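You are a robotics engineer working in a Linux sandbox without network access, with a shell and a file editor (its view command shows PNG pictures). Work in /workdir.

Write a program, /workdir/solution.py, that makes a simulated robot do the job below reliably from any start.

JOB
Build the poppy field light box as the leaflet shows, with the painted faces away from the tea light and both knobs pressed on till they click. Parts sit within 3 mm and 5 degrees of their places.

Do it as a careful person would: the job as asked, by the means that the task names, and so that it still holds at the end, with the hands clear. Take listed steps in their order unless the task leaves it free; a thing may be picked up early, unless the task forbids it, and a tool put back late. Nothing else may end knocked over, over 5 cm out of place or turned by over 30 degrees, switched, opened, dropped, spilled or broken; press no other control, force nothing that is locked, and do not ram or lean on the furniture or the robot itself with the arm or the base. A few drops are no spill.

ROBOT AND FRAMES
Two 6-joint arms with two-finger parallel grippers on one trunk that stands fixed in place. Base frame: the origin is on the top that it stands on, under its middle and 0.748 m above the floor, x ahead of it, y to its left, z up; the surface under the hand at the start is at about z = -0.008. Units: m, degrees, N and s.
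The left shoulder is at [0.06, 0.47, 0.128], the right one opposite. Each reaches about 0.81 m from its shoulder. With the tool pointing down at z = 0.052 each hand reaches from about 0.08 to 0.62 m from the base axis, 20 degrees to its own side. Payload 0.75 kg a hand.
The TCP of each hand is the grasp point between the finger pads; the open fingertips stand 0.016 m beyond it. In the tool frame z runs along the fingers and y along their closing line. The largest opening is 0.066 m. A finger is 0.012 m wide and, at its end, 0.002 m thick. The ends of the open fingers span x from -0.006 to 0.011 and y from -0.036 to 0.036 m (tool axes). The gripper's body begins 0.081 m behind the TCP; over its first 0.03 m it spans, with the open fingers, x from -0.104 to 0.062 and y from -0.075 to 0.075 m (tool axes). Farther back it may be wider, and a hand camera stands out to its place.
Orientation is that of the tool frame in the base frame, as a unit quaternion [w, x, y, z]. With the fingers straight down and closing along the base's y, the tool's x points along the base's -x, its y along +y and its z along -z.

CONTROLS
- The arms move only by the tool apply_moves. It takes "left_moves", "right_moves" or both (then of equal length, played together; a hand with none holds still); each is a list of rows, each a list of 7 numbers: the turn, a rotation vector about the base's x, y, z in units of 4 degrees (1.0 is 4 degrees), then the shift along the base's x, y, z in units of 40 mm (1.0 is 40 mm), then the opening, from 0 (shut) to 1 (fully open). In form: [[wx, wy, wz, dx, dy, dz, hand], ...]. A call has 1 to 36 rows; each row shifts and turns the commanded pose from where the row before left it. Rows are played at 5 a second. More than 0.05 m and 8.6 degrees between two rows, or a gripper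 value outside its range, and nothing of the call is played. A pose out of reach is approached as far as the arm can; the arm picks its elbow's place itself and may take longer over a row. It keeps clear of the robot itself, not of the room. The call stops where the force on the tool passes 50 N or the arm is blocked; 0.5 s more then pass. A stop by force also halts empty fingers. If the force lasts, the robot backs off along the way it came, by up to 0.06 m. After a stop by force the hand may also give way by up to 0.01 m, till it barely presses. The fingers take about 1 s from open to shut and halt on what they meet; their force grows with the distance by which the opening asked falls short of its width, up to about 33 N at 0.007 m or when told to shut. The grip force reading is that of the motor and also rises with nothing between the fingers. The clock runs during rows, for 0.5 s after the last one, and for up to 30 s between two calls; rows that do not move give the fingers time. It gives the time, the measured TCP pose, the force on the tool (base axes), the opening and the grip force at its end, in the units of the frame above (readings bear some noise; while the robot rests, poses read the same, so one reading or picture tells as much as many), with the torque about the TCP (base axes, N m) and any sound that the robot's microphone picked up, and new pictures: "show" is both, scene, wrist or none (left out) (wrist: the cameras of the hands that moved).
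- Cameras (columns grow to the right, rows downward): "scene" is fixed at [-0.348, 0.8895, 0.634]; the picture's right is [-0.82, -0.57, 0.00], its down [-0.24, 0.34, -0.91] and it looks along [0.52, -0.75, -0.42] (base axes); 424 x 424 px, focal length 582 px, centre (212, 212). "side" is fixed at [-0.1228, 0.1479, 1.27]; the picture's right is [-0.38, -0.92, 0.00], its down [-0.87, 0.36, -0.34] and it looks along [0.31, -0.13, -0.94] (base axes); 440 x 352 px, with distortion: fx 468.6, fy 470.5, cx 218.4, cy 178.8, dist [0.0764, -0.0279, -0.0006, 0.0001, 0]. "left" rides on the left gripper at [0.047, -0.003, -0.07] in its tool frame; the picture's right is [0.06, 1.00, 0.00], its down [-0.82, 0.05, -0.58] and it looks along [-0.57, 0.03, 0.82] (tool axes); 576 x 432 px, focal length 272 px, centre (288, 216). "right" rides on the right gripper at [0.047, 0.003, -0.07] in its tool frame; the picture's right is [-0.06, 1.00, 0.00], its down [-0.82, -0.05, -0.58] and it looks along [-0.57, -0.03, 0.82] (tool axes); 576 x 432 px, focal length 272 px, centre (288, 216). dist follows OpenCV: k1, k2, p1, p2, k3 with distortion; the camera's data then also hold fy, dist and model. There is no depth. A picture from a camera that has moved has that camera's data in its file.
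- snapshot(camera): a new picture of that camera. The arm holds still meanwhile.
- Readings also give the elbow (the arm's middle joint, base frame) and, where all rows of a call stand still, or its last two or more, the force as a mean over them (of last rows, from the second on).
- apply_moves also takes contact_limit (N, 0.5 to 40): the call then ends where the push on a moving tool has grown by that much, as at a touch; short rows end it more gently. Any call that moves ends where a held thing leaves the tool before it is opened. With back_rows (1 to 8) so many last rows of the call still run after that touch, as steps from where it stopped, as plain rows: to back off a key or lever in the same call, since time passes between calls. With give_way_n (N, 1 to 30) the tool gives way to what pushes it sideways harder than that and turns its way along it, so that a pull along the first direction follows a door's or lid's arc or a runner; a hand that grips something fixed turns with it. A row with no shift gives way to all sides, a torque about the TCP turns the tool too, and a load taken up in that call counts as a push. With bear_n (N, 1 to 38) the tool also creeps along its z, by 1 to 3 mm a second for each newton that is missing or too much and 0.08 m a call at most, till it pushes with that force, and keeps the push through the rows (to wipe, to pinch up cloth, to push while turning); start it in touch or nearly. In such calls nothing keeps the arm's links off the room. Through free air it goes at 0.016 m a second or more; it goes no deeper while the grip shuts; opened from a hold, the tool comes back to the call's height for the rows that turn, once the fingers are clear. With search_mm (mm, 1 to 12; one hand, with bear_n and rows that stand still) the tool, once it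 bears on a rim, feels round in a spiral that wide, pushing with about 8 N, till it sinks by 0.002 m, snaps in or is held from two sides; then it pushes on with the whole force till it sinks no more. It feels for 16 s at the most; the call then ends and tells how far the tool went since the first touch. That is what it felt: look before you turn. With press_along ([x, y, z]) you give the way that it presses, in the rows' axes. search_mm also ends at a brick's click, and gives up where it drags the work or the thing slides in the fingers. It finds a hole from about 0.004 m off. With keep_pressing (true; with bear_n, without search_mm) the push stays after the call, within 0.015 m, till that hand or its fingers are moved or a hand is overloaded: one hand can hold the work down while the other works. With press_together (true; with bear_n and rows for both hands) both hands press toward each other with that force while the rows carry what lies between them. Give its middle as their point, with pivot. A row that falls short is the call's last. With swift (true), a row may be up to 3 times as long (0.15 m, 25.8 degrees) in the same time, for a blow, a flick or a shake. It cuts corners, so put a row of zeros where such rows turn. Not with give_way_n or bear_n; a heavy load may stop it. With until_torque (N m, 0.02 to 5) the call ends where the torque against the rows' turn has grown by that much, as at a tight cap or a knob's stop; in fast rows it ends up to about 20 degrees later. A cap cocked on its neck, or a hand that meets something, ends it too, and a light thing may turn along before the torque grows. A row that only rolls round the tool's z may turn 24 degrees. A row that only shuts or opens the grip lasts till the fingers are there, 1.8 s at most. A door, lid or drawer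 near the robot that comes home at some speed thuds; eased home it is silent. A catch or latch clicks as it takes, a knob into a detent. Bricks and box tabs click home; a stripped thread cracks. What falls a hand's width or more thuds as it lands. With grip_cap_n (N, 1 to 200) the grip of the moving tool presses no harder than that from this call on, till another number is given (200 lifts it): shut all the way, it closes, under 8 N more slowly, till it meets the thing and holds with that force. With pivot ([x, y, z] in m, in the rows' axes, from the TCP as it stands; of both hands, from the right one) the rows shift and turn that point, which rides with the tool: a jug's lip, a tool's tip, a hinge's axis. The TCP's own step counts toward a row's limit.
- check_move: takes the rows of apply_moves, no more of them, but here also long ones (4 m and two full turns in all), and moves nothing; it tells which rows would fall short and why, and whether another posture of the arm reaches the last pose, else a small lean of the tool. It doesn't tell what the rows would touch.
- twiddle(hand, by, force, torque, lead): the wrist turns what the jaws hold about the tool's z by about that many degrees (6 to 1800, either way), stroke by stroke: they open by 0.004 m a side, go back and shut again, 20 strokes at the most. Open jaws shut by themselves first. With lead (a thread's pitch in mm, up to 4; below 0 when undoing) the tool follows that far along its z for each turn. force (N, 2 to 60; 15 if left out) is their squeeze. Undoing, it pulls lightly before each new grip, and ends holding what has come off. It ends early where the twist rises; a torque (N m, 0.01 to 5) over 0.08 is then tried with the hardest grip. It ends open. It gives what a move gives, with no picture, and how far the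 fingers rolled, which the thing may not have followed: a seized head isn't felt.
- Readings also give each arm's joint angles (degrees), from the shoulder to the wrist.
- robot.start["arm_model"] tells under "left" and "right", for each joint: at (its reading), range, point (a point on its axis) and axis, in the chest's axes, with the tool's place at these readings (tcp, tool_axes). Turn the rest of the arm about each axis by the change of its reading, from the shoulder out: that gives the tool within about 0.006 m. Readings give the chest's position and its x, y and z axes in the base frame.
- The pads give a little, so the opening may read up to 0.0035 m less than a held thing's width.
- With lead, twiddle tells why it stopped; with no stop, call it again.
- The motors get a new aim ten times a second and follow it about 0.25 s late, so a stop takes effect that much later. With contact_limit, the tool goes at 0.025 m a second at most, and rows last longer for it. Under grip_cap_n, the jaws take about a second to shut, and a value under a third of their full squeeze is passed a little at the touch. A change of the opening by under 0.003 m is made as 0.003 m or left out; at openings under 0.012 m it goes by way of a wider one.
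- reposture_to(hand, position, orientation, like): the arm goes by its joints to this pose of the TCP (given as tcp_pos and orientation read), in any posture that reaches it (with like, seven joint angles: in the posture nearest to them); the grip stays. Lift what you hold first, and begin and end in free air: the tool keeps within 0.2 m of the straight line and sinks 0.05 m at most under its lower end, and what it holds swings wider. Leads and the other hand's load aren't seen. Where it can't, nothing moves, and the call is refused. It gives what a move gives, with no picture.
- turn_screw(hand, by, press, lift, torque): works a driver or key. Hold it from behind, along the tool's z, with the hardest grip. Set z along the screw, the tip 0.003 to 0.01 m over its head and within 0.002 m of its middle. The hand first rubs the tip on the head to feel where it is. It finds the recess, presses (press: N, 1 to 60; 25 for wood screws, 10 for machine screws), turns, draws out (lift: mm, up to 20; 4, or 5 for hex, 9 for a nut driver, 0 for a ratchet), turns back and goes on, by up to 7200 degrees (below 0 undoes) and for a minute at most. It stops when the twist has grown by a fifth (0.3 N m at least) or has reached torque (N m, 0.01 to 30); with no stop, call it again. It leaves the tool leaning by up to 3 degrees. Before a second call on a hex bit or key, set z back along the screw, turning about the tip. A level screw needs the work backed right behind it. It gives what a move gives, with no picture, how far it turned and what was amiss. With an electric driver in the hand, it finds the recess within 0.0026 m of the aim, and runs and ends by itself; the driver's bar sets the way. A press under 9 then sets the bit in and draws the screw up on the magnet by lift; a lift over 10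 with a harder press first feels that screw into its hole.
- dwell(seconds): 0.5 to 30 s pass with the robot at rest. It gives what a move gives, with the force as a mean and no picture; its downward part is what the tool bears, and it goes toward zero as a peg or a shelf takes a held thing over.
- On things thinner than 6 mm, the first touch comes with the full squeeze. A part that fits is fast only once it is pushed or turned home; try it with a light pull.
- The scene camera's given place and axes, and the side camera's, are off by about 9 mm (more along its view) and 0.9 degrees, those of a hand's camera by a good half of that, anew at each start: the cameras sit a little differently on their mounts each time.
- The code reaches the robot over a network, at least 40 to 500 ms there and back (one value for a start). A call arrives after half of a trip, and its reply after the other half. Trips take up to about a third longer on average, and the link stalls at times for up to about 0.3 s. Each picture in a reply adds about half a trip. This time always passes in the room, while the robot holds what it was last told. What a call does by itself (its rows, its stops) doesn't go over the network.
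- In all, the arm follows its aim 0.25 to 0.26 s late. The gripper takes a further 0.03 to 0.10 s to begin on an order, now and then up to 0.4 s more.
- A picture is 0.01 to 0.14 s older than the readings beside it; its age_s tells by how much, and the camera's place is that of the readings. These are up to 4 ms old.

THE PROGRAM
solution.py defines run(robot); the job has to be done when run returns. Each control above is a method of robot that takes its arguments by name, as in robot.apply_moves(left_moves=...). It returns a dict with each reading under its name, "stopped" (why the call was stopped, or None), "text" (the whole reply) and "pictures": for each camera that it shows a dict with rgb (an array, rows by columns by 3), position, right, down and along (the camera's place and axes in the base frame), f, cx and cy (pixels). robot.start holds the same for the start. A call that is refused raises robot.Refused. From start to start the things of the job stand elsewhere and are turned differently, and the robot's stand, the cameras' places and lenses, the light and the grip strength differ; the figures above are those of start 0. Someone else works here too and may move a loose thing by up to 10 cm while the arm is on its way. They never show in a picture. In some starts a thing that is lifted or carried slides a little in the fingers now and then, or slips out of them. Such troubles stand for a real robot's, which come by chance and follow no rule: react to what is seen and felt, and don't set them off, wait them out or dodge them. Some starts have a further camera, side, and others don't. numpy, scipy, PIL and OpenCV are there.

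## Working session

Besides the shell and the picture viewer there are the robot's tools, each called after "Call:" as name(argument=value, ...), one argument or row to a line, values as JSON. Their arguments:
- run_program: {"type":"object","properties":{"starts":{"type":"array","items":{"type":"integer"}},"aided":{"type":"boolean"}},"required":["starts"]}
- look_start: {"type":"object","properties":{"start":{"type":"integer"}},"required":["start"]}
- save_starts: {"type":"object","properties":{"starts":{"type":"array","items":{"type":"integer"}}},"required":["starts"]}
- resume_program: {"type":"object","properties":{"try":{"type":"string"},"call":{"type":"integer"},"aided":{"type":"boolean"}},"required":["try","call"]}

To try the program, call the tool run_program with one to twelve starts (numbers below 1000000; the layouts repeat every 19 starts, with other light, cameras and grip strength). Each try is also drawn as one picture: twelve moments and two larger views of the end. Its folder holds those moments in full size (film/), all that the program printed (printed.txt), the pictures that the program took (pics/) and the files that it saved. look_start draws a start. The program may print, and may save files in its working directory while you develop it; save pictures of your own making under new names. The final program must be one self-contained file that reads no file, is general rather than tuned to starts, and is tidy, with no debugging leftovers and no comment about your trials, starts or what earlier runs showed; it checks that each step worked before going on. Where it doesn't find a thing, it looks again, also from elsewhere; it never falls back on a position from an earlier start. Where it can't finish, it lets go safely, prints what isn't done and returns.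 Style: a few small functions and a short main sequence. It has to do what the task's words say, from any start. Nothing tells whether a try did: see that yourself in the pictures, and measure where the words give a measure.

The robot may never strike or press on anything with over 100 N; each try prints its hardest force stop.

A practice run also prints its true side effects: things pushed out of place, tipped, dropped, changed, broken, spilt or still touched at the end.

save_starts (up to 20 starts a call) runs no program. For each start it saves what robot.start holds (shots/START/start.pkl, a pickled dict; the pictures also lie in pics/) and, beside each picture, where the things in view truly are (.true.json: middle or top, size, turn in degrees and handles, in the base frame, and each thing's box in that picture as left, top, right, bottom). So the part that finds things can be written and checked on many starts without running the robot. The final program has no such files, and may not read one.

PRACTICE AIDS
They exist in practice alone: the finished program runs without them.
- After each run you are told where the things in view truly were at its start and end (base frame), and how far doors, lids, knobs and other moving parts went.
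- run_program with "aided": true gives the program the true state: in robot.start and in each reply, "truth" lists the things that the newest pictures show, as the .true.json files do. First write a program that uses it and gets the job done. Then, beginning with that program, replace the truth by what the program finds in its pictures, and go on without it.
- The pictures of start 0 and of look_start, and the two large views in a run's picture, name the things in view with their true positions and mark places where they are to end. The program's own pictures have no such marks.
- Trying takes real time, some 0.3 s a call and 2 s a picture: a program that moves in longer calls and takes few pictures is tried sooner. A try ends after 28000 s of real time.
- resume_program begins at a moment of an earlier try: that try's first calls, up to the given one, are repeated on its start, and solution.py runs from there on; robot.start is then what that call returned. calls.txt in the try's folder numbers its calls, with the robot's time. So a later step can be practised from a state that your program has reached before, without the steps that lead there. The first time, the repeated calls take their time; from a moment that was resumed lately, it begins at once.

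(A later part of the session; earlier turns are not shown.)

```bash
cd /workdir; cat src/a_geom.py src/b_scene.py src/c_arm.py
```

```text
"""Builds the poppy field light box with two arms and their hand cameras.

Every part is found by fitting its edges in the hand cameras' pictures. One Kalman filter holds the poses of all
things and the arms' calibration. While one hand fits a part, the other hand's camera watches it.
Lengths are in mm, angles in degrees, poses are 4 x 4 matrices and twists are (rotation in radians, shift).
"""
import itertools

import cv2
import numpy as np
from numpy.linalg import inv, norm
from scipy.optimize import linear_sum_assignment
from scipy.spatial import ConvexHull
from scipy.spatial.distance import cdist
from scipy.spatial.transform import Rotation

RNG = np.random.default_rng(0)
X, Y, Z = 0, 1, 2


class Trouble(Exception):
    """A step did not work."""


# ---------------------------------------------------------------- poses

def shift(x=0.0, y=0.0, z=0.0):
    pose = np.eye(4)
    pose[:3, 3] = x, y, z
    return pose


def turn(axis, degrees):
    angle = np.radians(degrees)
    pose = np.tile(np.eye(4), np.shape(angle) + (1, 1))
    i, j = (axis + 1) % 3, (axis + 2) % 3
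    pose[..., i, i] = pose[..., j, j] = np.cos(angle)
    pose[..., j, i], pose[..., i, j] = np.sin(angle), -np.sin(angle)
    return pose


def carry(pose, points):
    return points @ pose[..., :3, :3].swapaxes(-1, -2) + pose[..., None, :3, 3]


def pose_of(twist):
    pose = np.tile(np.eye(4), twist.shape[:-1] + (1, 1))
    pose[..., :3, :3], pose[..., :3, 3] = Rotation.from_rotvec(twist[..., :3]).as_matrix(), twist[..., 3:]
    return pose


def twist_of(pose):
    return np.concatenate([Rotation.from_matrix(pose[..., :3, :3]).as_rotvec(), pose[..., :3, 3]], -1)


def adjoint(pose):
    rotation = pose[:3, :3]
    return np.block([[rotation, np.zeros((3, 3))], [np.cross(pose[:3, 3], rotation.T).T, rotation]])


def spread(degrees, mm, about=np.eye(4)):
    """Covariance of a pose that is uncertain by these turns and shifts in the frame `about`."""
    root = adjoint(about) * np.r_[np.radians(degrees) * np.ones(3), np.array(mm) * np.ones(3)]
    return root @ root.T


def unit(vectors):
    return vectors / (norm(vectors, axis=-1, keepdims=True) + 1e-9)


def heading(pose):
    return np.degrees(np.arctan2(pose[1, 0], pose[0, 0]))


DOWN = turn(Y, 180)


# ---------------------------------------------------------------- shapes

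def solid(corners):
    """The ten planes (some repeated) that bound a convex solid."""
    return np.resize(np.unique(ConvexHull(corners).equations.round(5), axis=0), (10, 4))


def block(xs, ys, zs):
    return solid(list(itertools.product(xs, ys, zs)))


def circle(x, y, z, radius, count):
    angle = (np.arange(count) + 0.5) * 2 * np.pi / count
    return np.stack([x + radius * np.cos(angle), y + radius * np.sin(angle), z + 0 * angle], 1)


def post(x, y, zs, radius):
    return solid(np.vstack([circle(x, y, z, radius, 8) for z in zs]))


def line(start, end, step=6):
    """Rows of (point, direction) along an edge."""
    run = np.subtract(end, start)
    count = max(2, round(norm(run) / step))
    return np.c_[start + np.outer((np.arange(count) + 0.5) / count, run), np.tile(unit(run), (count, 1))]


def loop(corners, step=6):
    return np.vstack([line(a, b, step) for a, b in zip(corners, np.roll(corners, 1, 0))])


def frame(xs, ys, z, step=6):
    return loop([(xs[0], ys[0], z), (xs[1], ys[0], z), (xs[1], ys[1], z), (xs[0], ys[1], z)], step)


def box(xs, ys, zs, step=6):
    uprights = [line((x, y, zs[0]), (x, y, zs[1]), step) for x in xs for y in ys]
    return np.vstack([frame(xs, ys, z, step) for z in zs] + uprights)


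def ring(x, y, z, radius):
    points = circle(x, y, z, radius, int(np.clip(2 * radius, 10, 30)))
    return np.c_[points, unit(np.cross((0, 0, 1), points - (x, y, z)))]


def lathe(x, y, profile):
    return np.vstack([circle(x, y, z, radius, 36) for radius, z in profile])


def grid(xs, ys, zs, step=18):
    axes = [np.linspace(a, b, int(np.ceil((b - a) / step)) + 1) for a, b in (xs, ys, zs)]
    return np.array(list(itertools.product(*axes)))


class Shape:
    """Sharp edges, round pieces (seen by their outline), solids that hide and block, points on the skin."""

    def __init__(self, edges, solids, rounds=(), skin=None, colour='wood', core=None, need=0.65):
        self.edges, self.solids, self.rounds = np.vstack(edges), np.array(solids), rounds
        self.skin, self.colour, self.need = skin, colour, need
        self.middle = (self.edges[:, :3].min(0) + self.edges[:, :3].max(0)) / 2
        self.core = core if core is not None else self.middle + 0.6 * (self.edges[::8, :3] - self.middle)

    def outline(self, eye):
        """Edge samples as seen from the eye, hidden ones included."""
        rows = [self.edges]
        for points in self.rounds:
            ray = unit(points.mean(0) - eye)
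            across = unit(np.cross(ray, (0.01, 0.02, 1)))
            flat = (points - eye) @ np.stack([across, np.cross(ray, across)], 1) / ((points - eye) @ ray)[:, None]
            rim = points[cv2.convexHull(np.float32(flat * 1000), returnPoints=False)[:, 0]]
            rim = np.vstack([rim, rim[:1]])
            runs = np.diff(rim, axis=0)
            seen = norm(np.cross(runs, ray), axis=1)
            marks = np.r_[0, np.cumsum(seen)]
            at = np.arange(0.5, marks[-1], np.clip(marks[-1] / 36, 2, 6))
            piece = np.searchsorted(marks, at) - 1
            share = (at - marks[piece]) / seen[piece]
            rows.append(np.c_[rim[piece] + share[:, None] * runs[piece], unit(runs[piece])])
        return np.vstack(rows)


ROD_X, ROD_Y, ROD_TOP, DECK, WALL_TOP, ROOF_TOP, FLOOR = 80, -25, 126, 20, 108.5, 115.5, 6


def base_shape():
    profile = [(-79, 0), (79, 0), (79, 15), (29, 15), (29, DECK), (-79, DECK)]
    edges = [loop([(x, y, z) for y, z in profile]) for x in (-92, 92)]
    edges += [line((-92, y, z), (92, y, z)) for y, z in profile if (y, z) != (29, 15)]
    edges += [frame((-70.8, 70.8), (y - 3.4, y + 3.4), DECK, 12) for y in ROD_Y + 20 * np.arange(-2, 3)]
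    edges.append(ring(0, 54, 15, 19.7))
    solids, rounds = [block((-92, 92), (-79, 29), (0, DECK)), block((-92, 92), (0, 79), (0, 15))], []
    for x, (dy, top) in itertools.product((-ROD_X, ROD_X), ((0, ROD_TOP), (-34, DECK + 10), (34, DECK + 10))):
        rounds.append(lathe(x, ROD_Y + dy, [(2.95, DECK), (2.95, top - 1), (1.9, top)]))
        solids.append(post(x, ROD_Y + dy, (DECK, top - 0.5), 3))
    return Shape(edges, solids, rounds)


def board_shape(x, y, edges=(), solids=(), colour='wood'):
    edges = [box((-x, x), (-y, y), (0, 9.5), 9), frame((4 - x, x - 4), (4 - y, y - 4), 9.5, 9), *edges]
    rims = [block((s * x, s * (x - 4)), (-y, y), (0, 9.5)) for s in (1, -1)]
    rims += [block((-x, x), (s * y, s * (y - 4)), (0, 9.5)) for s in (1, -1)]
    return Shape(edges, [block((-x, x), (-y, y), (0, FLOOR)), *rims, *solids], colour=colour)


def slab_shape(x, y, height, holes=(), colour='wood', edges=(), solids=()):
    size = (-x, x), (-y, y), (0, height)
    edges = [box(*size), *[ring(*hole, height, 3.7) for hole in holes], *edges]
    return Shape(edges, [block(*size), *solids], skin=grid(*size), colour=colour)


def leaflet_shape():
    lean = turn(X, -28)
    edges = [loop(carry(lean, np.array([(-210, 0, 0), (210, 0, 0), (210, 0, 297), (-210, 0, 297)])), 10)]
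    sheet = carry(lean, grid((-210, 210), (0, 0), (0, 297), 500))
    return Shape(edges, [solid(np.vstack([sheet, [(-210, 190, 0), (210, 190, 0)]]))], colour='white', need=0.5)


BASE, LEAFLET = base_shape(), leaflet_shape()
TRAY = board_shape(115, 130, colour=None)
SLOTS = 36 * np.arange(-2, 3)
RACK = board_shape(90, 100, [frame((-78, 78), (-88, 88), 17.7, 9)], [block((-78, 78), (-88, 88), (0, 17.7))], None)
FULL_RACK = Shape([RACK.edges, *[box((-70, 70), (y - 2, y + 2), (FLOOR, FLOOR + 100)) for y in SLOTS]],
                  [*RACK.solids, *[block((-70, 70), (y - 2, y + 2), (FLOOR, FLOOR + 100)) for y in SLOTS]], colour=None)
PANEL = slab_shape(70, 2, 100, colour=None)
WALL = slab_shape(52, 7, WALL_TOP - DECK, [(-34, 0), (0, 0), (34, 0)])
ROOF = slab_shape(92, 54, 7, [(-ROD_X, 0), (ROD_X, 0)], edges=[frame((-33, 33), (-8, 8), 7)],
                  solids=[block((-33, 33), (-8, 8), (7, 24))])
ROOF.rounds = [np.vstack([grid((-33, 33), (-8, 8), (7, 23), 99), grid((-31, 31), (-6, 6), (25, 25), 99)])]
LIGHT = Shape([ring(0, 0, 18.5, 18.6)], [post(0, 0, (0, 18), 19.5), post(0, 0, (18, 33), 4)],
              [lathe(0, 0, [(18.9, 0.3), (18.9, 18)]), lathe(0, 0, [(3, 19), (4.6, 24), (4, 28), (0.4, 37)])],
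              lathe(0, 0, [(19, 0), (19, 18)])[::4], 'white', circle(0, 0, 18.5, 13, 12), 0.5)
KNOB = Shape([np.empty((0, 6)), ring(0, 0, 12.5, 9)], [post(0, 0, (0, 13), 8), post(0, 0, (12.7, 23), 9.6)],
             [lathe(0, 0, [(7.9, 0), (7.9, 14)]), lathe(0, 0, [(9, 12.5), (10, 16.5), (9, 22), (5, 24.4), (1, 25)])],
             lathe(0, 0, [(8, 0), (10, 17), (5, 25)])[::6], 'brown',
             np.vstack([circle(0, 0, z, 3.5, 4) for z in (4, 9, 15, 20)]), 0.55)


# ---------------------------------------------------------------- what is known of the room

class Body:
    """A frame that hangs on a parent frame. Its error is six numbers of the scene's filter."""

    def __init__(self, scene, name, shape=None, parent=None, local=np.eye(4), covariance=None):
        self.scene, self.name, self.shape, self.known = scene, name, shape, shape is None
        self.slot = slice(6 * len(scene.bodies), 6 * len(scene.bodies) + 6)
        scene.bodies.append(self)
        scene.covariance = np.pad(scene.covariance, (0, 6))
        self.hang(parent, local, np.zeros((6, 6)) if covariance is None else covariance)

    def hang(self, parent, local, covariance):
        self.parent, self.local = parent, local
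        self.scene.covariance[self.slot] = self.scene.covariance[:, self.slot] = 0
        self.scene.covariance[self.slot, self.slot] = covariance

    def loosen(self, covariance):
        self.scene.covariance[self.slot, self.slot] += covariance

    def correct(self, error):
        self.local = self.local @ pose_of(error)

    def pose(self):
        return self.parent.pose() @ self.local if self.parent else self.local

    def middle(self):
        return carry(self.pose(), self.shape.middle[None])[0]

    def pose_in(self, other):
        return inv(other.pose()) @ self.pose()

    def jacobian(self):
        """From the filter's errors to this frame's twist in the room."""
        rows = self.parent.jacobian() if self.parent else np.zeros((6, len(self.scene.covariance)))
        rows[:, self.slot] += adjoint(self.pose())
        return rows


class Scene:
    def __init__(self):
        self.bodies, self.arms, self.covariance, self.unseen = [], [], np.zeros((0, 0)), []
        self.table = Body(self, 'table', None, None, shift(z=-6), spread(0, (0, 0, 5)))

    def things(self):
        return [body for body in self.bodies if body.shape and body.known]

    def solids(self, without=()):
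        planes = [body.shape.solids @ inv(body.pose()) for body in self.things() if body not in without]
        return np.concatenate([np.empty((0, 10, 4)), *planes])

    def correct(self, error):
        for body in self.bodies:
            body.correct(error[body.slot])

    def save(self):
        return [(body.parent, body.local, body.known) for body in self.bodies], self.covariance.copy()

    def restore(self, saved):
        for body, state in zip(self.bodies, saved[0]):
            body.parent, body.local, body.known = state
        self.covariance = saved[1].copy()


def hidden(points, eye, solids, skin=0.4):
    """Whether the ray from the eye to each point passes through a solid."""
    start = solids @ np.r_[eye, 1] + skin
    rate = solids[..., :3] @ (points - eye).T + 1e-9
    cut = -start[..., None] / rate
    enter, leave = np.where(rate < 0, cut, 0).max(1), np.where(rate > 0, cut, 1).min(1)
    return (np.maximum(enter, 0) < np.minimum(leave, 1)).any(0)


def distance(points, solids):
    """From each point to the nearest solid (a lower bound near its corners)."""
    gaps = points.reshape(-1, 3) @ solids[..., :3].reshape(-1, 3).T + solids[..., 3].ravel()
    return gaps.reshape(*points.shape[:-1], -1, 10).max(-1).min(-1)


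# ---------------------------------------------------------------- arms

JOINT_AXES = Z, Y, Y, Z, Y, Z
LINKS = [np.eye(4), shift(60, 0, 300), shift(z=300), np.eye(4), shift(z=199.7), np.eye(4)]
LOWEST = np.array([-60, -20, 27, -110, 15, -168])
HIGHEST = np.array([130, 66, 150, 110, 120, 168])
TIP = 16
WOBBLE = spread(0.15, 0.6)
HAND_BALLS = np.array([(0, y, -96, 22) for y in range(-60, 61, 30)]
                      + [(47, 0, -75, 16), (28, 0, -82, 12), (-45, 0, -130, 25), (-75, 0, -125, 35)]
                      + [(0, 0, z, 36) for z in (-130, -165, -205)])
HAND_SOLIDS = np.array([block((-22, 22), (-76, 76), (-112, -80)), block((-105, 30), (-28, 28), (-230, -100))])


def finger_size(z):
    """Half the width and the thickness of a finger at a place along the tool."""
    return 6 + 0.37 * (TIP - z), 2 + 0.32 * (TIP - z)


def hand_balls(opening):
    balls = [(x * (half - thick / 2), y * (opening + thick) / 2, z, thick / 2)
             for z in (TIP - 1, 9, 1, -10, -25, -48) for half, thick in [finger_size(z)]
             for x in (-1, 0, 1) for y in (-1, 1)]
    return np.vstack([balls, HAND_BALLS + (0, 0, 0, 5)])


def finger_solid(side):
    return solid([(x * (half + 1.5), side * y, z) for z in (TIP + 1, -62) for half, thick in [finger_size(z)]
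                  for x in (-1, 1) for y in (0, thick + 1.5)])


FINGERS = {side: finger_solid(side) for side in (1, -1)}


class Arm(Body):
    """An arm's flange. Its six errors in the filter are the offsets of the joint readings, held in `local`."""

    def __init__(self, scene, robot, side):
        self.robot, self.side, self.sign = robot, side, 1 if side == 'left' else -1
        self.senses = np.array([-self.sign, 1, 1, -self.sign, 1, -self.sign])
        self.root = shift(60, 470 * self.sign, 128)
        stand = Body(scene, side + ' stand', None, None, np.eye(4), spread(0.3, 3.5, self.root))
        super().__init__(scene, side, None, stand, np.zeros(6), np.eye(6) * 2.3 ** 2)
        self.tool = Body(scene, side + ' tool', None, self, np.eye(4), WOBBLE)
        self.read(robot.start)
        picture = robot.start['pictures'][side]
        mount = np.eye(4)
        mount[:3, :3] = Rotation.from_matrix(np.array([picture[k] for k in ('right', 'down', 'along')]).T).as_matrix()
        mount[:3, 3] = np.array(picture['position']) * 1000
        self.camera = Body(scene, side + ' camera', None, self.tool, inv(self.links(self.q)[-1]) @ mount,
                           spread(0.5, 3.5))
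        self.aim, self.grip, self.looked_from, self.load, self.claims = self.q, self.opening, self.q, None, []
        self.sag, self.play = np.zeros(6), np.array([0.2, 0.85, 0.45, 0.25, 0.3, 0.28])
        scene.arms.append(self)

    def links(self, angles):
        """The nominal pose of each joint, the last being the tool's."""
        pose, poses = self.root, []
        for j, axis in enumerate(JOINT_AXES):
            poses.append(pose @ turn(axis, self.senses[j] * angles[..., j]))
            pose = poses[-1] @ LINKS[j]
        return poses

    def screws(self, angles):
        """The twist in the room for one degree of each joint."""
        poses = self.links(angles)
        axes = np.array([pose[:3, axis] * sense for pose, axis, sense in zip(poses, JOINT_AXES, self.senses)])
        return np.radians(np.c_[axes, np.cross([pose[:3, 3] for pose in poses], axes)].T)

    def correct(self, error):
        self.local = self.local + error

    def pose(self):
        return self.parent.local @ self.links(self.q + self.local)[-1]

    def jacobian(self):
        rows = self.parent.jacobian()
        rows[:, self.slot] = self.screws(self.q + self.local)
        return rows

    def solve(self, tool):
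        """The joint readings that bring the tool to these poses; NaN where it is out of reach."""
        flange = inv(self.parent.local @ self.root) @ tool @ inv(self.tool.local)
        x, y, z = np.moveaxis((flange @ inv(LINKS[4]))[..., :3, 3], -1, 0)
        upper, fore, crank = np.hypot(60, 300), 300, np.arctan2(60, 300)
        far = np.sqrt(x * x + y * y + z * z)
        with np.errstate(invalid='ignore'):
            elbow = np.arccos((far ** 2 - upper ** 2 - fore ** 2) / (2 * upper * fore)) + crank
            raised = np.arccos((far ** 2 + upper ** 2 - fore ** 2) / (2 * upper * far)) + crank
        angles = list(np.degrees([np.arctan2(y, x), np.arctan2(np.hypot(x, y), z) - raised, elbow]))
        wrist = turn(Y, -angles[1] - angles[2]) @ turn(Z, -angles[0]) @ flange
        angles += list(np.degrees([np.arctan2(wrist[..., 1, 2], wrist[..., 0, 2]),
                                   np.arccos(np.clip(wrist[..., 2, 2], -1, 1)),
                                   np.arctan2(wrist[..., 2, 1], -wrist[..., 2, 0])]))
        return np.stack(angles, -1) * self.senses - self.local

    def read(self, reply):
        """Merges the readings of the joints and of the tool's pose."""
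        joints = np.delete(reply[self.side + '_joint angles'], 2)
        pose = shift(*np.multiply(reply[self.side + '_tcp_pos'], 1000))
        pose[:3, :3] = Rotation.from_quat(np.roll(reply[self.side + '_orientation'], -1)).as_matrix()
        tool, noise = self.links(joints)[-1], np.repeat([np.radians(0.035), 0.13], 3)
        rows = np.vstack([adjoint(inv(tool)) @ self.screws(joints) / noise[:, None], np.eye(6) / 0.03])
        self.q = joints + np.linalg.lstsq(rows, np.r_[twist_of(inv(tool) @ pose) / noise, np.zeros(6)], rcond=None)[0]
        self.opening = reply[self.side + '_gripper_width'] * 1000

    def solids(self):
        fingers = [FINGERS[side] @ shift(y=-side * self.opening / 2) for side in (1, -1)]
        return np.concatenate([fingers, HAND_SOLIDS]) @ inv(self.tool.pose())

    def other(self):
        return self.scene.arms[self is self.scene.arms[0]]

    def balls(self, q, opening, laden=True):
        """Centres and radii of balls that fill the hand, its load and the arm."""
        poses = self.parent.local @ self.links(q + self.local)
        balls = hand_balls(opening)
        if self.load and laden:
            balls = np.vstack([balls, np.pad(carry(self.load.local, self.load.shape.skin), ((0, 0), (0, 1)))])
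        fore = carry(poses[2], np.outer([0, 50, 100, 150, 200, 250], (0, 0, 1)))
        upper = carry(poses[1], np.outer([120, 180, 240, 300], (0, 0, 1)))
        centres = np.concatenate([carry(poses[-1] @ self.tool.local, balls[:, :3]), fore, upper], -2)
        return centres, np.r_[balls[:, 3], [36] * 10]

    def send(self, aims, grip, **options):
        """Commands a row of joint aims. Returns the last reply."""
        poses = self.links(np.array([self.aim, *aims]))[-1]
        turns = Rotation.from_matrix(poses[1:, :3, :3] @ poses[:-1, :3, :3].swapaxes(1, 2)).as_rotvec(degrees=True)
        rows = []
        for row in np.c_[turns / 4, np.diff(poses[:, :3, 3], axis=0) / 40]:
            parts = int(max(norm(row[:3]) / 2, norm(row[3:]) / 1.2)) + 1
            rows += [[*(row / parts).tolist(), float(grip / 66)]] * parts
        self.aim, self.grip = aims[-1], grip
        for first in range(0, len(rows), 36):
            reply = self.robot.apply_moves(**{self.side + '_moves': rows[first:first + 36]}, **options)
            self.read(reply)
            if reply['stopped'] or 'commanded pose is now the measured' in reply['text']:
                self.aim = self.q
                raise Trouble(f'the {self.side} arm stopped: {reply["stopped"]}')
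        return reply

    def follow(self, path, grip=None, free=True):
        """Moves the joint readings along a path. Each joint's aim leads by the play that friction leaves it."""
        start, last, aim, aims = self.q, self.q, self.aim, []
        way, turned_at = np.zeros(6), self.q
        for q in path:
            moves = abs(q - last) > 0.03
            turned_at = np.where(moves & (np.sign(q - last) != way), last, turned_at)
            way, last = np.where(moves, np.sign(q - last), way), np.where(moves, q, last)
            aim = np.where(moves, q + self.sag + way * self.play, aim)
            aims.append(aim)
        reply = self.send(aims + [aim] * (1 + (len(path) > 6)), self.grip if grip is None else grip)
        if free:
            short, near = last - self.q, abs(last - start).max() < 4
            self.sag = self.sag + abs(way) * short * (0.45 if near else 0.9)
            self.play = np.clip(self.play + way * short * 0.35 * near, 0.05, 1.6)
        return reply

    def anchor(self, q):
        """Goes to a posture by an absolute command, so that the commanded pose is known from here on."""
        pose = self.links(q)[-1]
        self.read(self.robot.reposture_to(
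            hand=self.side, position=(pose[:3, 3] / 1000).tolist(), like=np.insert(q, 2, 0).tolist(),
            orientation=np.roll(Rotation.from_matrix(pose[:3, :3]).as_quat(), 1).tolist()))
        self.aim = q

    def squeeze(self, grip, **options):
        return self.send([self.aim] * 3, grip, **options)
```

```bash
cd /workdir; cat src/d_vision.py src/e_motion.py
```

```text
# ---------------------------------------------------------------- vision

class View:
    """A picture of a hand camera, with maps of its edges and colours."""

    def __init__(self, arm, picture):
        self.arm, self.camera, self.focal, self.q = arm, arm.camera, picture['f'], arm.q
        self.centre = np.array([picture['cx'], picture['cy']]) - 0.5
        self.rgb = np.float32(picture['rgb'])
        self.size = np.array(self.rgb.shape[1::-1])
        self.cache = {}

    def pixels(self, points):
        return points[..., :2] / np.maximum(points[..., 2:], 1) * self.focal + self.centre

    def edge_maps(self, blur):
        """For eight directions, how strongly an edge across that direction stands out."""
        if blur not in self.cache:
            soft = cv2.GaussianBlur(np.sqrt(self.rgb + 8) * 20, (0, 0), 0.8)
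            gx, gy = cv2.Sobel(soft, -1, 1, 0) / 8, cv2.Sobel(soft, -1, 0, 1) / 8
            xx, xy, yy = (gx * gx).sum(2), (gx * gy).sum(2), (gy * gy).sum(2)
            maps = []
            for angle in np.arange(8) * np.pi / 8:
                c, s = np.float32([np.cos(angle), np.sin(angle)])
                power = xx * c * c + 2 * xy * c * s + yy * s * s
                edge = power / (power + 30) * (power / (xx + yy + 0.01)) ** 5
                maps.append(cv2.GaussianBlur(cv2.dilate(edge, np.ones((int(blur) * 2 - 1,) * 2)), (0, 0), blur * 0.7))
            self.cache[blur] = np.array(maps) - 0.7 * cv2.blur(np.mean(maps, 0), (25, 25))
        return self.cache[blur]

    def colour_map(self, colour):
        if colour not in self.cache:
            r, g, b = cv2.split(cv2.GaussianBlur(self.rgb, (0, 0), 1) + 5)
            warm, red = (r - b) / (r + b), (r - g) / (r + g)
            test = {'wood': np.minimum((warm - 0.1) / 0.08, (r - 55) / 25),
                    'brown': np.minimum(np.minimum((red - 0.02) / 0.04, (warm + 0.02) / 0.05), (135 - g) / 35),
                    'white': np.minimum((0.17 - abs(warm)) / 0.06, (g - 85) / 50)}[colour]
            self.cache[colour] = np.clip(test, 0, 1)
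        return self.cache[colour]

    def lookup(self, maps, pixels, *layer):
        x, y = np.moveaxis(np.clip(pixels + 0.5, 0, self.size - 1).astype(int), -1, 0)
        return maps[(*layer, y, x)] * ((pixels > 0) & (pixels < self.size - 1)).all(-1)

    def inside(self, points):
        pixels = self.pixels(points)
        return (points[:, 2] > 25) & (pixels > 5).all(1) & (pixels < self.size - 6).all(1)

    def sees(self, points, without=()):
        camera = self.camera.pose()
        seen = self.inside(carry(inv(camera), points))
        seen[seen] = ~hidden(points[seen], camera[:3, 3], screens(self.arm.scene, without))
        return seen

    def edges_of(self, body):
        rows = body.shape.outline(self.camera.pose_in(body)[:3, 3])
        return rows[self.sees(carry(body.pose(), rows[:, :3]))]

    def core_of(self, body):
        return body.shape.core[self.sees(carry(body.pose(), body.shape.core), [body])]

    def slopes(self, seen, rows):
        """Pixels and normals of edge samples, and their shift along the normal for each twist of the body."""
        points = carry(seen, rows[:, :3])
        pixels = self.pixels(points)
        normals = unit(self.pixels(points + 0.1 * rows[:, 3:] @ seen[:3, :3].T) - pixels)[:, ::-1] * (-1, 1)
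        pull = np.c_[normals, -(normals * points[:, :2]).sum(1) / points[:, 2]] * self.focal / points[:, 2:]
        pull = pull @ seen[:3, :3]
        return pixels, normals, np.c_[np.cross(rows[:, :3], pull), pull]

    def twists(self, body):
        """From the filter's errors to the body's twist against this camera, in the body's frame."""
        return adjoint(inv(body.pose())) @ (body.jacobian() - self.camera.jacobian())

    def nearest_edges(self, pixels, normals, reach):
        """How far along each normal the picture has an edge, and how strong it is."""
        steps = np.arange(-reach - 1, reach + 1.01, 0.25)
        along = normals[:, ::-1] * (-1, 1)
        places = pixels[:, None, None] + steps[:, None, None] * normals[:, None, None]
        places = np.float32(places + np.array([-1.5, -0.5, 0.5, 1.5])[:, None] * along[:, None, None])
        strips = cv2.remap(self.rgb, places.reshape(len(pixels), -1, 2), None, cv2.INTER_CUBIC,
                           borderMode=cv2.BORDER_REPLICATE).reshape(len(pixels), len(steps), 4, 3)
        profile, slant = strips.mean(2), (strips[:, :, 2:] - strips[:, :, :2]).mean(2) / 2
        rise = norm(profile[:, 5:] - profile[:, :-5], axis=2) / 1.25
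        steps, level = (steps[5:] + steps[:-5]) / 2, np.sqrt(profile[:, 2:-3].mean(2).clip(0) / 100 + 0.15)
        before, peak, after = rise[:, :-2], rise[:, 1:-1], rise[:, 2:]
        sharp = (peak > after) & (peak >= before) & (peak > 2 * norm(slant[:, 3:-4], axis=2))
        strength = sharp * peak / level[:, 1:-1]
        best = (np.minimum(strength, 25) * np.exp(-(steps[1:-1] / reach) ** 2 * 1.5)).argmax(1)
        a, b, c, strength = (v[np.arange(len(best)), best] for v in (before, peak, after, strength))
        return steps[best + 1] + 0.125 * np.clip((a - c) / (a - 2 * b + c - 1e-6), -1, 1), strength


def screens(scene, without=()):
    return np.concatenate([scene.solids(without), *(arm.solids() for arm in scene.arms)])


def snap(arm):
    """Takes a picture. What the filter has learnt of the arms' local error fades as they move."""
    scene = arm.scene
    for each in scene.arms:
        keep, slot = np.exp(-norm(each.q - each.looked_from) / 60), each.tool.slot
        scene.covariance[slot] *= keep
        scene.covariance[:, slot] *= keep
        each.tool.loosen((1 - keep ** 2) * WOBBLE)
        each.tool.local, each.looked_from = pose_of(keep * twist_of(each.tool.local)), each.q
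    return View(arm, arm.robot.snapshot(camera=arm.side)['pictures'][arm.side])


def information(view, bodies):
    """How much a picture from the camera's present place would tell about the bodies."""
    rows = [view.slopes(body.pose_in(view.camera), view.edges_of(body))[2] @ view.twists(body) for body in bodies]
    rows = np.vstack([slopes / max(1, len(slopes) / 100) ** 0.25 for slopes in rows])
    return np.linalg.slogdet(np.eye(rows.shape[1]) + rows.T @ rows @ view.arm.scene.covariance)[1]


def rough_fits(body, views, colour):
    """Samples the filter's uncertainty and climbs on the edge maps. Returns the two best (score, correction)."""
    covariance, parts = body.scene.covariance, []
    for view in views:
        rows = view.edges_of(body)
        if len(rows) > 5:
            rows, seen = rows[::len(rows) // 130 + 1], body.pose_in(view.camera)
            parts.append((view, seen, rows[:, :3], *view.slopes(seen, rows)[1:], view.twists(body), view.core_of(body)))
    if not parts:
        return []
    values, vectors = np.linalg.eigh(covariance)
    root = vectors * np.sqrt(values.clip(0))
    moves = np.vstack([slopes @ twists @ root for *_, slopes, twists, _ in parts])
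    pixels, axes = np.linalg.svd(moves / np.sqrt(len(moves)), full_matrices=False)[1:]
    axes, pixels = root @ axes[pixels > 0.15].T, pixels[pixels > 0.15]
    loose = body.parent is body.scene.table and body.shape.skin is not None
    taken = body.scene.solids([body, body.scene.tray]) if loose else []

    def score(samples, blur):
        total = -0.006 * (samples ** 2).sum(1)
        for view, seen, points, normals, _, twists, core in parts:
            poses = seen @ pose_of(samples @ (twists @ axes).T)
            layer = np.round(np.arctan2(normals[:, 1], normals[:, 0]) * 8 / np.pi).astype(int) % 8
            value = view.lookup(view.edge_maps(blur), view.pixels(carry(poses, points)), layer).mean(1)
            if colour and len(core):
                value += 0.3 * (view.lookup(view.colour_map(colour), view.pixels(carry(poses, core))).mean(1) - 1)
            if len(taken):
                value -= distance(carry(view.camera.pose() @ poses, body.shape.middle[None]), taken)[:, 0] < 3
            total += value * len(points) / len(moves)
        return total

    count = int(np.clip(10 * np.prod(np.maximum(1, pixels / 1.2)), 60, 6000))
    samples = 1.2 * RNG.standard_normal((count, len(pixels)))
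    samples[0] = 0
    values = np.concatenate([score(chunk, 3) for chunk in np.array_split(samples, len(samples) // 2000 + 1)])
    for keep, step, blur in (60, 4, 3), (40, 2.5, 3), (30, 2, 2), (20, 1.5, 2), (12, 1, 1), (8, 0.7, 1), (6, 0.4, 1):
        samples = samples[np.argsort(-values)[:keep]]
        jitter = RNG.standard_normal((len(samples), 14, len(pixels))) * np.minimum(0.6, 0.7 * step / pixels)
        jitter[:, 0] = 0
        trials = samples[:, None] + jitter
        values = score(np.concatenate(trials), blur).reshape(len(samples), -1)
        samples, values = trials[np.arange(len(samples)), values.argmax(1)], values.max(1)
    best = []
    for i in np.argsort(-values):
        if all(norm((samples[i] - samples[j]) * pixels) > 1.5 for j in best):
            best.append(i)
    return [(values[i], axes @ samples[i]) for i in best[:2]]


def fine_fit(body, views, colour, error):
    """An iterated filter update from a rough correction. Returns how well the body then matches, 0 to 1."""
    scene = body.scene
    scene.correct(error)
    prior, one = scene.covariance, np.eye(len(error))
    for reach in (3, 2, 2, 1.5):
        slopes, gaps, weights = [], [], []
        for view in views:
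            rows = view.edges_of(body)
            if len(rows):
                pixels, normals, slope = view.slopes(body.pose_in(view.camera), rows)
                gap, strength = view.nearest_edges(pixels, normals, reach)
                slopes.append(slope @ view.twists(body))
                gaps.append(gap)
                weights.append(np.clip((strength - 3) / 12, 0, 1) / (0.3 + (0.35 * norm(slope[:, 3:], axis=1)) ** 2))
        if sum(map(len, gaps)) < 8:
            return 0
        slopes, gaps, weights, before = np.vstack(slopes), np.concatenate(gaps), np.concatenate(weights), error
        for _ in range(4):
            misses = gaps - slopes @ (error - before)
            weighted = slopes.T * weights / (1 + (misses / (0.3 * reach)) ** 2) / max(1, len(gaps) / 100) ** 0.5
            gain = prior @ inv(one + weighted @ slopes @ prior)
            error = gain @ weighted @ (gaps + slopes @ before)
        scene.correct(error - before)
    scene.covariance = (gain + gain.T) / 2
    match = np.mean((weights > 0) / (1 + (misses / 0.9) ** 4))
    if colour:
        cores = [view.pixels(carry(body.pose_in(view.camera), view.core_of(body))) for view in views]
        hits = np.concatenate([view.lookup(view.colour_map(colour), core) for view, core in zip(views, cores)])
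        match *= min(1, (hits.sum() + 1) / (0.6 * len(hits) + 1))
    return match


def locate(body, views, guesses=(), need=None):
    """Fits a body where it is expected, or else around each guess (parent, pose, covariance). True if it is there."""
    scene = body.scene
    saved, fits = scene.save(), []
    for guess in guesses or [None]:
        body.known = True
        if guess:
            body.hang(*guess)
        colour = body.parent is scene.table and (guess or body.shape.skin is not None) and body.shape.colour
        fits += [(value, colour, error, scene.save()) for value, error in rough_fits(body, views, colour)]
    best, body.match = saved, 0
    fits.sort(key=lambda fit: -fit[0])
    for value, colour, error, state in fits[:4]:
        if value > fits[0][0] - 0.08:
            scene.restore(state)
            match = fine_fit(body, views, colour, error)
            if match > body.match:
                best, body.match = scene.save(), match
    found = body.match > (need or body.shape.need)
    scene.restore(best if found else saved)
    return found


# ---------------------------------------------------------------- motion

ROOM = np.array([block((-900, 1500), (-1500, 1500), (-500, 0)), block((-400, 40), (-45, 45), (0, 900)),
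                 block((-400, 58), (-58, 58), (0, 75)), block((-900, 1500), (-1500, -553), (0, 1500)),
                 block((-900, 1500), (553, 1500), (0, 1500)), block((130, 600), (400, 600), (0, 55)),
                 block((130, 600), (-600, -400), (0, 55))])
CRUISE = 150


def clearance(arm, q, opening, without=(), laden=True, alone=False):
    """The least gap between the arm, in each of the postures q, and everything else."""
    scene, other = arm.scene, arm.other()
    centres, radii = arm.balls(q, opening, laden)
    solids = np.concatenate([scene.solids([arm.load, other.load, *without]), ROOM @ inv(scene.table.pose()), *scene.unseen])
    low, high = centres.reshape(-1, 3).min(0), centres.reshape(-1, 3).max(0)
    nearest = (solids[..., :3] * np.where(solids[..., :3] > 0, low, high)).sum(-1) + solids[..., 3]
    gaps = (distance(centres, solids[nearest.max(1) <= max(80, nearest.max(1).min())]) - radii).min(-1)
    if alone:
        return gaps
    far_centres, far_radii = other.balls(np.array([other.q, *other.claims]), other.grip)
    far_centres, far_radii = far_centres.reshape(-1, 3), np.tile(far_radii, len(far_centres))
    apart = (cdist(centres.reshape(-1, 3), far_centres) - far_radii).min(1).reshape(centres.shape[:-1])
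    return np.minimum(gaps, (apart - radii).min(-1) - 8)


def strain(q):
    """A cost that grows towards the joints' limits, and is infinite beyond them."""
    slack = np.minimum(q - LOWEST, HIGHEST - q)
    cost = (np.maximum(0, 1 - slack / (10, 10, 25, 25, 25, 20)) ** 2).sum(-1) * 2
    return np.where((slack >= 0).all(-1), cost, np.inf)


def route(arm, goal, opening):
    """Postures that lead to the goal clear of everything: two trees grown towards each other, then cut short."""
    ends = np.array([arm.q, goal])
    margin = min(11, clearance(arm, ends, opening).min() - 1.5)
    weights = np.array([1, 1, 0.8, 0.5, 0.5, 0.3])

    def free(a, b):
        return clearance(arm, np.linspace(a, b, int(norm((a - b) * weights) / 1.5) + 2), opening).min() > margin

    trees = [[ends[0]]], [[ends[1]]]
    way = list(ends) if free(*ends) else None
    for attempt in range(0 if way else 700):
        middle = ends[0] + RNG.uniform(-0.1, 1.1) * (ends[1] - ends[0])
        via = np.clip(middle + RNG.standard_normal(6) * min(30, 6 + attempt / 6) / weights ** 0.5, LOWEST, HIGHEST)
        if clearance(arm, via[None], opening)[0] > margin:
            branches = [min(tree, key=lambda branch: norm((branch[-1] - via) * weights)) for tree in trees]
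            reached = [free(branch[-1], via) for branch in branches]
            if all(reached):
                way = branches[0] + [via] + branches[1][::-1]
                break
            for tree, branch in itertools.compress(zip(trees, branches), reached):
                tree.append(branch + [via])
    if way is None:
        raise Trouble(f'no free way for the {arm.side} arm')
    for _ in range(20 * (len(way) > 2)):
        i, j = np.sort(RNG.choice(len(way) - 1, 2, replace=False))
        a, b = [way[k] + RNG.random() * (way[k + 1] - way[k]) for k in (i, j)]
        if free(a, b):
            way = way[:i + 1] + [a, b] + way[j + 1:]
    return np.array(way)


def eased(count):
    return (1 - np.cos(np.linspace(0, np.pi, int(count) + 2)[1:])) / 2


def travel(arm, goal, grip=None):
    way = route(arm, goal, arm.opening if grip is None else max(grip, arm.opening))
    marks = np.r_[0, np.cumsum(norm(np.diff(way, axis=0) / (2.6, 2.6, 3, 5, 4.5, 5.5), axis=1) + 1e-6)]
    at = eased(marks[-1] * (1.25 if arm.load else 1) + 1) * marks[-1]
    arm.follow(np.stack([np.interp(at, marks, angles) for angles in way.T], 1), grip)


def glide(arm, tool, step=12, grip=None, free=True):
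    """Moves the tool along a straight line."""
    start = arm.tool.pose()
    twist = twist_of(inv(start) @ tool)
    shares = eased(max(norm(twist[3:]) / step, np.degrees(norm(twist[:3])) / 3))
    path = arm.solve(start @ pose_of(np.outer(shares, twist)))
    if not (path[:, 2] > LOWEST[2] - 9).all() or abs(np.diff([arm.q, *path], axis=0)).max() > 25:
        raise Trouble(f'out of the {arm.side} arm\'s reach')
    return arm.follow(path, grip, free)


def settle(arm, tool, points, tolerance, rounds=4):
    """Trims the joints till these points of the tool frame are in place, above all sideways. Returns the miss."""
    weights = 1, 1, 0.4
    for attempt in range(rounds + 1):
        now = carry(arm.tool.pose(), points)
        miss = (carry(tool, points) - now) * weights
        if norm(miss, axis=1).max() < tolerance or attempt == rounds:
            return norm(miss, axis=1).max()
        screws = arm.screws(arm.q + arm.local)
        rows = np.vstack([np.cross(screws[:3].T, point).T + screws[3:] for point in now]) * np.tile(weights, len(now))[:, None]
        rows = np.vstack([rows, screws[:3] * 35])
        wanted = np.r_[miss.ravel(), Rotation.from_matrix((tool @ inv(arm.tool.pose()))[:3, :3]).as_rotvec() * 35]
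        choices = []
        for used in itertools.product((0, 1), repeat=6):
            step = np.linalg.lstsq(rows * used, wanted, rcond=None)[0]
            choices.append((norm(rows @ step - wanted) ** 2 + (norm(rows * used, axis=0) ** 2).sum() * 0.05 ** 2, step))
        arm.follow([arm.q + min(choices, key=lambda choice: choice[0])[1]])


def rise(arm, height):
    """Raises the tool straight up by that much, or as far as the arm reaches with ease."""
    tools = np.array([shift(z=z) for z in np.linspace(0, max(height, 0), 21)]) @ arm.tool.pose()
    fine = np.isfinite(strain(arm.solve(tools)))
    fine[:3] = True
    glide(arm, tools[np.cumprod(fine).sum() - 1])


def park(arm):
    rest = arm.solve(shift(280, 300 * arm.sign, 270) @ turn(Z, -35 * arm.sign) @ DOWN)
    if abs(rest - arm.q).max() > 6:
        travel(arm, rest, 66)


def viewpoints(arm, target, distances, elevations):
    """Free postures, drawn at random, in which the arm's camera faces the target."""
    bearing, elevation, away, high, flip = RNG.uniform((0, elevations[0], distances[0], -3, 0),
                                                       (360, elevations[1], distances[1], 22, 1.3), (900, 5)).T
    cameras = shift(*target) @ turn(Z, bearing) @ turn(Y, 90 + elevation) @ turn(Z, np.where(flip < 1, 90, -90))
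    cameras[:, :3, 3] -= cameras[:, :3, 2] * away[:, None]
    options = arm.solve(cameras @ turn(X, -high) @ inv(arm.camera.local))
    options = options[strain(options) < 1.2][:400]
    return list(options[clearance(arm, options, 66) > 15]) if len(options) else []


def look(arm, target, merit, distances=(190, 300), elevations=(15, 85), shoot=True):
    """Takes a picture of the target from the place, among many tried, that has the highest merit."""
    options = []
    for wider in range(8):
        if len(options) < 25:
            options += viewpoints(arm, target, np.add(distances, (0, 25 * wider)), np.add(elevations, (0, 4 * wider)))
    blank, here, merits = View(arm, arm.robot.start['pictures'][arm.side]), (arm.q, arm.opening), []
    for arm.q in options[:40]:
        arm.opening = 66
        merits.append(merit(blank) - norm(arm.q - here[0]) / 400)
    arm.q, arm.opening = here
    for best in np.argsort(merits)[::-1][:4]:
        try:
            travel(arm, options[best], 66)
            return snap(arm) if shoot else None
        except Trouble:
            continue
    raise Trouble(f'no place for the {arm.side} camera')
```

```bash
cd /workdir; cat src/f_survey.py src/g_job.py
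```

```text
# ---------------------------------------------------------------- finding things

PAINTS = {'blue': (35, 70, 135), 'purple': (65, 45, 105), 'yellow': (150, 115, 35), 'red': (130, 40, 50),
          'green': (35, 80, 45)}
PALE = 150, 130, 100
LYING = shift(-12, 0, 8) @ turn(Y, 83.2)


class Kit(Scene):
    """The robot and the things of the job."""

    def __init__(self, robot):
        super().__init__()
        self.left, self.right = Arm(self, robot, 'left'), Arm(self, robot, 'right')
        self.base, self.tray = Body(self, 'base', BASE), Body(self, 'parts board', TRAY)
        self.rack, self.leaflet = Body(self, 'panel rack', FULL_RACK), Body(self, 'leaflet', LEAFLET)
        self.light, self.roof = Body(self, 'tea light', LIGHT), Body(self, 'roof', ROOF)
        self.panels = [Body(self, 'panel', PANEL) for _ in SLOTS]
        self.walls = [Body(self, 'side wall', WALL) for _ in range(2)]
        self.knobs = [Body(self, 'knob', KNOB) for _ in range(2)]

    def ground(self, point):
        """The height of the table, or of the parts board's floor, under a point."""
        over = self.tray.known and (abs(carry(inv(self.tray.local), np.array([point]))[0, :2]) < (113, 128)).all()
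        return FLOOR if over else 0


def guesses_for(kit, body, centre, size):
    """The ways in which a thing may stand or lie in a region."""
    yaws = {BASE: range(0, 360, 20), LEAFLET: [-90], TRAY: [-100, -80], FULL_RACK: [-100, -80],
            LIGHT: [0], KNOB: [0]}.get(body.shape, range(0, 180, 20))
    small = body.shape.skin is not None
    rests = [turn(Z, yaw) for yaw in (yaws if small or not body.known else heading(body.local) + np.arange(-40, 41, 20))]
    if body.shape is KNOB:
        rests += [turn(Z, yaw) @ LYING for yaw in range(0, 360, 30)]
    return [(kit.table, shift(*place[:2], kit.ground(place) * small) @ rest,
             spread((0, 0, 9), (35, 35, 0), inv(rest) @ shift(z=rest[2, 3])))
            for place in region(centre, size, 110) for rest in rests]


def region(centre, size, step):
    return grid(*[(c - s / 2, c + s / 2) for c, s in zip(centre, np.ones(2) * size)], (0, 0), step)


def spot(kit, body, view, centre, size):
    """Searches one picture for a thing, and sets it down on what lies under it."""
    if not locate(body, [view], guesses_for(kit, body, centre, size), body.shape.need + 0.1 * body.known):
        return False
    if body.shape.skin is not None:
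        lift = kit.ground(body.middle()) - round(carry(body.local, body.shape.skin)[:, 2].min() / FLOOR) * FLOOR
        if lift:
            body.known = False
            return locate(body, [view], [(kit.table, shift(z=lift) @ body.local, resting(body, 3, 5))])
    return True


def resting(body, degrees, mm):
    """The uncertainty of a thing that may have been pushed along the table."""
    return spread((0, 0, degrees), (mm, mm, 0), inv(body.pose()) @ shift(*body.middle()))


def track(kit, views, bodies):
    """Refits those of the big things that the pictures show well, and searches them for one that has gone."""
    for body in bodies:
        shown = body.known and sum(len(view.edges_of(body)) for view in views)
        if shown > 40 and not locate(body, views) and shown > 120:
            spot(kit, body, views[0], body.local[:2, 3], 110)


def find(kit, arm, bodies, centre, size, looks=4):
    """Looks over a region, from a new side each time, till all these things are found."""
    cover = region(centre, np.add(size, 100), 25) + (0, 0, 10)
    fresh = np.ones(len(cover))
    for _ in range(looks):
        view = look(arm, (*centre, 20), lambda view: 12 * fresh @ view.sees(cover) / fresh.sum(), (260, 380), (45, 85))
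        fresh[view.sees(cover)] *= 0.4
        track(kit, [view], [kit.base, kit.tray, kit.rack])
        for body in bodies:
            if not body.known:
                spot(kit, body, view, centre, size)
        if all(body.known for body in bodies):
            return True
    return False


def study(kit, arm, bodies):
    """One more picture, from where it tells most about these things and about the arm itself."""
    track(kit, [look(arm, bodies[0].middle(), lambda view: information(view, bodies))], bodies)


def name_panels(kit):
    """Tells the panels apart by the paint on their top bars, and turns each one's -y to its painted face."""
    bars = {side: np.array([(x, 2.2 * side, 95.5) for x in range(-50, 51, 5)]) for side in (-1, 1)}
    references = chroma(np.array([*PAINTS.values(), PALE]))
    seen = {(panel, side): [] for panel in kit.panels for side in bars}
    costs = np.full((5, 2, 5), 9.0)

    def shown(view, panel, side):
        points = carry(panel.pose(), bars[side])
        return points[view.sees(points) & (unit(view.camera.pose()[:3, 3] - points) @ panel.pose()[:3, 1] * side > 0.3)]

    def merit(view):
        return sum(min(len(shown(view, *face)), 12) / 6 for face, colours in seen.items()
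                   if len(colours) < 8 and costs[kit.panels.index(face[0])].min() > 1) + sum(
            len(shown(view, panel, -1)) for panel in kit.panels) / 100

    for _ in range(5):
        view = look(kit.left, kit.rack.pose()[:3, 3] + (0, 0, 80), merit, (190, 290), (25, 65))
        track(kit, [view], [kit.rack, kit.base])
        for panel in kit.panels:
            locate(panel, [view])
        for (panel, side), colours in seen.items():
            x, y = np.round(view.pixels(carry(inv(view.camera.pose()), shown(view, panel, side)))).astype(int).T
            colours += list(view.rgb[y, x])
            if len(colours) > 4:
                misses = norm(references - np.median(chroma(np.array(colours)), 0), axis=1)
                costs[kit.panels.index(panel), int(side > 0)] = 9 if misses.argmin() == 5 else misses[:5]
        rows, paints = linear_sum_assignment(costs.min(1))
        if costs.min(1)[rows, paints].max() < 1:
            for panel, paint, cost in zip(kit.panels, paints, costs):
                panel.name = list(PAINTS)[paint] + ' panel'
                panel.hang(kit.rack, panel.local @ turn(Z, 180 * cost[:, paint].argmin()), spread(0.3, 0.3))
            kit.panels = [kit.panels[i] for i in np.argsort(paints)]
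            return
    raise Trouble('the panels could not be told apart')


def chroma(colours):
    logs = np.log(colours + 15.0)
    return logs - logs.mean(1, keepdims=True)


def survey(kit):
    """Finds everything, calibrating both arms on the way."""
    kit.unseen = [[block((60, 520), (-420, 420), (0, 135)), block((400, 700), (-300, 300), (0, 270))]]
    for arm in kit.arms:
        arm.anchor(arm.solve(shift(*np.clip(arm.tool.pose()[:3, 3], (0, -400, 260), (320, 400, 400))) @ DOWN))
        park(arm)
    for arm, body, centre, size, studies in (
            (kit.right, kit.base, (240, 0), (110, 0), [[kit.base]] * 2),
            (kit.right, kit.leaflet, (430, 0), 0, []),
            (kit.right, kit.tray, (290, -240), (100, 0), [[kit.tray, kit.base]] * 2),
            (kit.left, kit.rack, (280, 220), (100, 0), [[kit.rack, kit.base]] * 2 + [[kit.base]])):
        park(arm.other())
        if not (find(kit, arm, [body], centre, size) or find(kit, arm, [body], centre, np.add(size, 110))):
            raise Trouble(f'the {body.name} was not found')
        for bodies in studies:
            study(kit, arm, bodies)
    kit.rack.shape = RACK
    for panel, y in zip(kit.panels, SLOTS):
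        panel.hang(kit.rack, shift(0, y, FLOOR), spread(0.3, 0.3))
        panel.known = True
    name_panels(kit)
    park(kit.left)
    find(kit, kit.right, [kit.roof, *kit.walls, kit.light, *kit.knobs], kit.tray.local[:2, 3], 110, 3)
    kit.unseen = []
    park(kit.right)


# ---------------------------------------------------------------- planning

class Handling:
    """How a kind of part is held and fitted. `way` leads from over its seat into it, in stages that are checked."""

    def __init__(self, width, height, depth, entry, way, sides=(0, 180), offsets=(0,), symmetric=True, force=200):
        self.width, self.entry, self.way, self.drop = width, entry, way, way[-1][-1][2, 3]
        self.sides, self.symmetric, self.force = np.array(sides), symmetric, force
        ways = list(itertools.product(offsets, range(-90, 91, 10)))
        self.grasps = turn(Z, self.sides)[:, None] @ np.array(
            [shift(x, 0, height) @ turn(Y, tilt) @ DOWN @ shift(z=depth - TIP) for x, tilt in ways])
        self.costs = np.array([(x / 40) ** 2 for x, _ in ways])
        self.pinch = shift(z=TIP - depth)


def down(*heights):
    return [shift(z=z) for z in heights]


def corner_first(x, z):
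    return shift(70 + x, 0, z) @ turn(Y, 3) @ shift(-70)


ROUND = range(0, 360, 20)
HANDLING = {
    LIGHT: Handling(38, 14, 5, 6, [down(10), down(0)], ROUND, force=6),
    PANEL: Handling(4, 95, 11, 12, [[corner_first(-1.6, 16)], [corner_first(-1.6, 8.3), corner_first(1.7, 8.3),
                                                                shift(1.3, 0, 6), shift(z=0.3)]],
                    offsets=(0, -20, 20, -40, 40), symmetric=False),
    WALL: Handling(14, 84.5, 5.5, 106, [down(110), down(99), down(75, 50, 30, 14), down(6.5)],
                   offsets=(-10, 10, -30, 30)),
    ROOF: Handling(16, 17, 6, 17.5, [down(21.5), down(11), down(0.5)], offsets=(0, -15, 15)),
    KNOB: Handling(20, 16.5, 5.5, 10.5, [down(14.5), down(4)], ROUND),
}
BACK, SLACK = shift(z=-55), 16


def holds(arm, part, pose, lift, slack):
    """The cost of each grasp of the part at this pose, with room to back off and to lift; infinite if it fails."""
    how = HANDLING[part.shape]
    tools = pose @ how.grasps
    postures = arm.solve(np.array([tools, shift(z=lift) @ tools, tools @ BACK]))
    tilt = np.degrees(np.arccos(-tools[..., 2, 2].clip(-1, 1)))
    costs = strain(postures[:2]).sum(0) + strain(postures[2]) / 4 + (tilt / 35) ** 2 + how.costs
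    costs += np.where(np.isfinite(strain(arm.solve(shift(z=max(lift, CRUISE - pose[2, 3])) @ tools))), 0, 1)
    costs[abs(tools[..., 2, 1]) > 0.2] = np.inf
    able = np.isfinite(costs)
    if able.any():
        gaps = clearance(arm, postures[:, able], how.width + slack, [part], laden=False, alone=True).min(0)
        costs[able] += np.where(gaps > -0.5, np.exp(-gaps / 2) / (4 if part.shape is WALL else 1), np.inf)
    return costs


def pickings(arm, part, pose):
    return holds(arm, part, pose, 30, SLACK)


def best_way(part, starts, ends):
    """The cheapest grasp that suits both poses: its cost, the grasp, and the part's turn at the end."""
    how = HANDLING[part.shape]
    costs = starts + (ends.min(0) if how.symmetric else ends)
    side, way = np.unravel_index(costs.argmin(), costs.shape)
    end_side = ends[:, way].argmin() if how.symmetric else side
    return costs[side, way], how.grasps[side, way], turn(Z, how.sides[end_side] - how.sides[side])


def free_spots(kit, part):
    """Places where the part can rest on its own, clear of everything."""
    solids = np.concatenate([kit.solids([part]), ROOM[1:] @ inv(kit.table.pose())])
    rests = [turn(Z, yaw) for yaw in ((0,) if part.shape is KNOB else (0, 45, 90, 135))]
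    if part.shape is KNOB and part.local[2, 2] < 0.5:
        rests += [turn(Z, yaw) @ LYING for yaw in (0, 45, 90)]
    spots = [shift(x, y, kit.ground((x, y, 0))) @ rest for x, y, _ in grid((100, 420), (-330, 110), (0, 0), 20)
             for rest in rests]
    skins = carry(np.array(spots), part.shape.skin)
    feet = skins.mean(1, keepdims=True) + (skins - skins.mean(1, keepdims=True))[:, skins[0, :, 2] < 26] * (1.3, 1.3, 1)
    feet[..., 2] = skins[..., 2].min(1, keepdims=True) + 1.5
    level = np.ptp([[kit.ground(point) for point in foot] for foot in feet], axis=1) == 0
    return [pose for pose, skin, foot in itertools.compress(zip(spots, skins, feet), level)
            if distance(carry(kit.table.pose(), foot), solids).min() > 0
            and distance(carry(kit.table.pose() @ shift(z=18), skin), solids).min() > 14]


def plan(kit, part, seat):
    """Chooses the hand, the grasp and the next place: the seat, or a free spot from which the seat is reached."""
    how = HANDLING[part.shape]
    goal = kit.base.pose() @ seat
    starts = {arm: pickings(arm, part, part.pose()) for arm in kit.arms}
    ends = {arm: holds(arm, part, shift(z=how.drop + 3) @ goal, how.entry - how.drop + 8, 6) for arm in kit.arms}
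    options = []
    for arm in kit.arms:
        cost, grasp, spin = best_way(part, starts[arm], ends[arm])
        options.append((cost, arm, grasp, kit.base, seat @ spin))
    if min(option[0] for option in options) > 5 and part.shape in (WALL, KNOB):
        spots = free_spots(kit, part)
        ease = [sum(strain(arm.solve(kit.table.pose() @ pose @ how.grasps)).min().clip(0, 9) for arm in kit.arms
                    if np.isfinite(starts[arm].min()) or np.isfinite(ends[arm].min())) + RNG.random() * 2
                for pose in spots]
        for pose in [spots[i] for i in np.argsort(ease)[:30]]:
            there = {arm: pickings(arm, part, kit.table.pose() @ pose) for arm in kit.arms}
            onward = min(best_way(part, there[arm], ends[arm])[0] for arm in kit.arms)
            for arm in kit.arms:
                cost, grasp, spin = best_way(part, starts[arm], there[arm])
                options.append((cost + onward + 2, arm, grasp, kit.table, pose @ spin))
    cost, *choice = min(options, key=lambda option: option[0])
    if not np.isfinite(cost):
        raise Trouble(f'no way to take the {part.name} to its place')
    return choice
```

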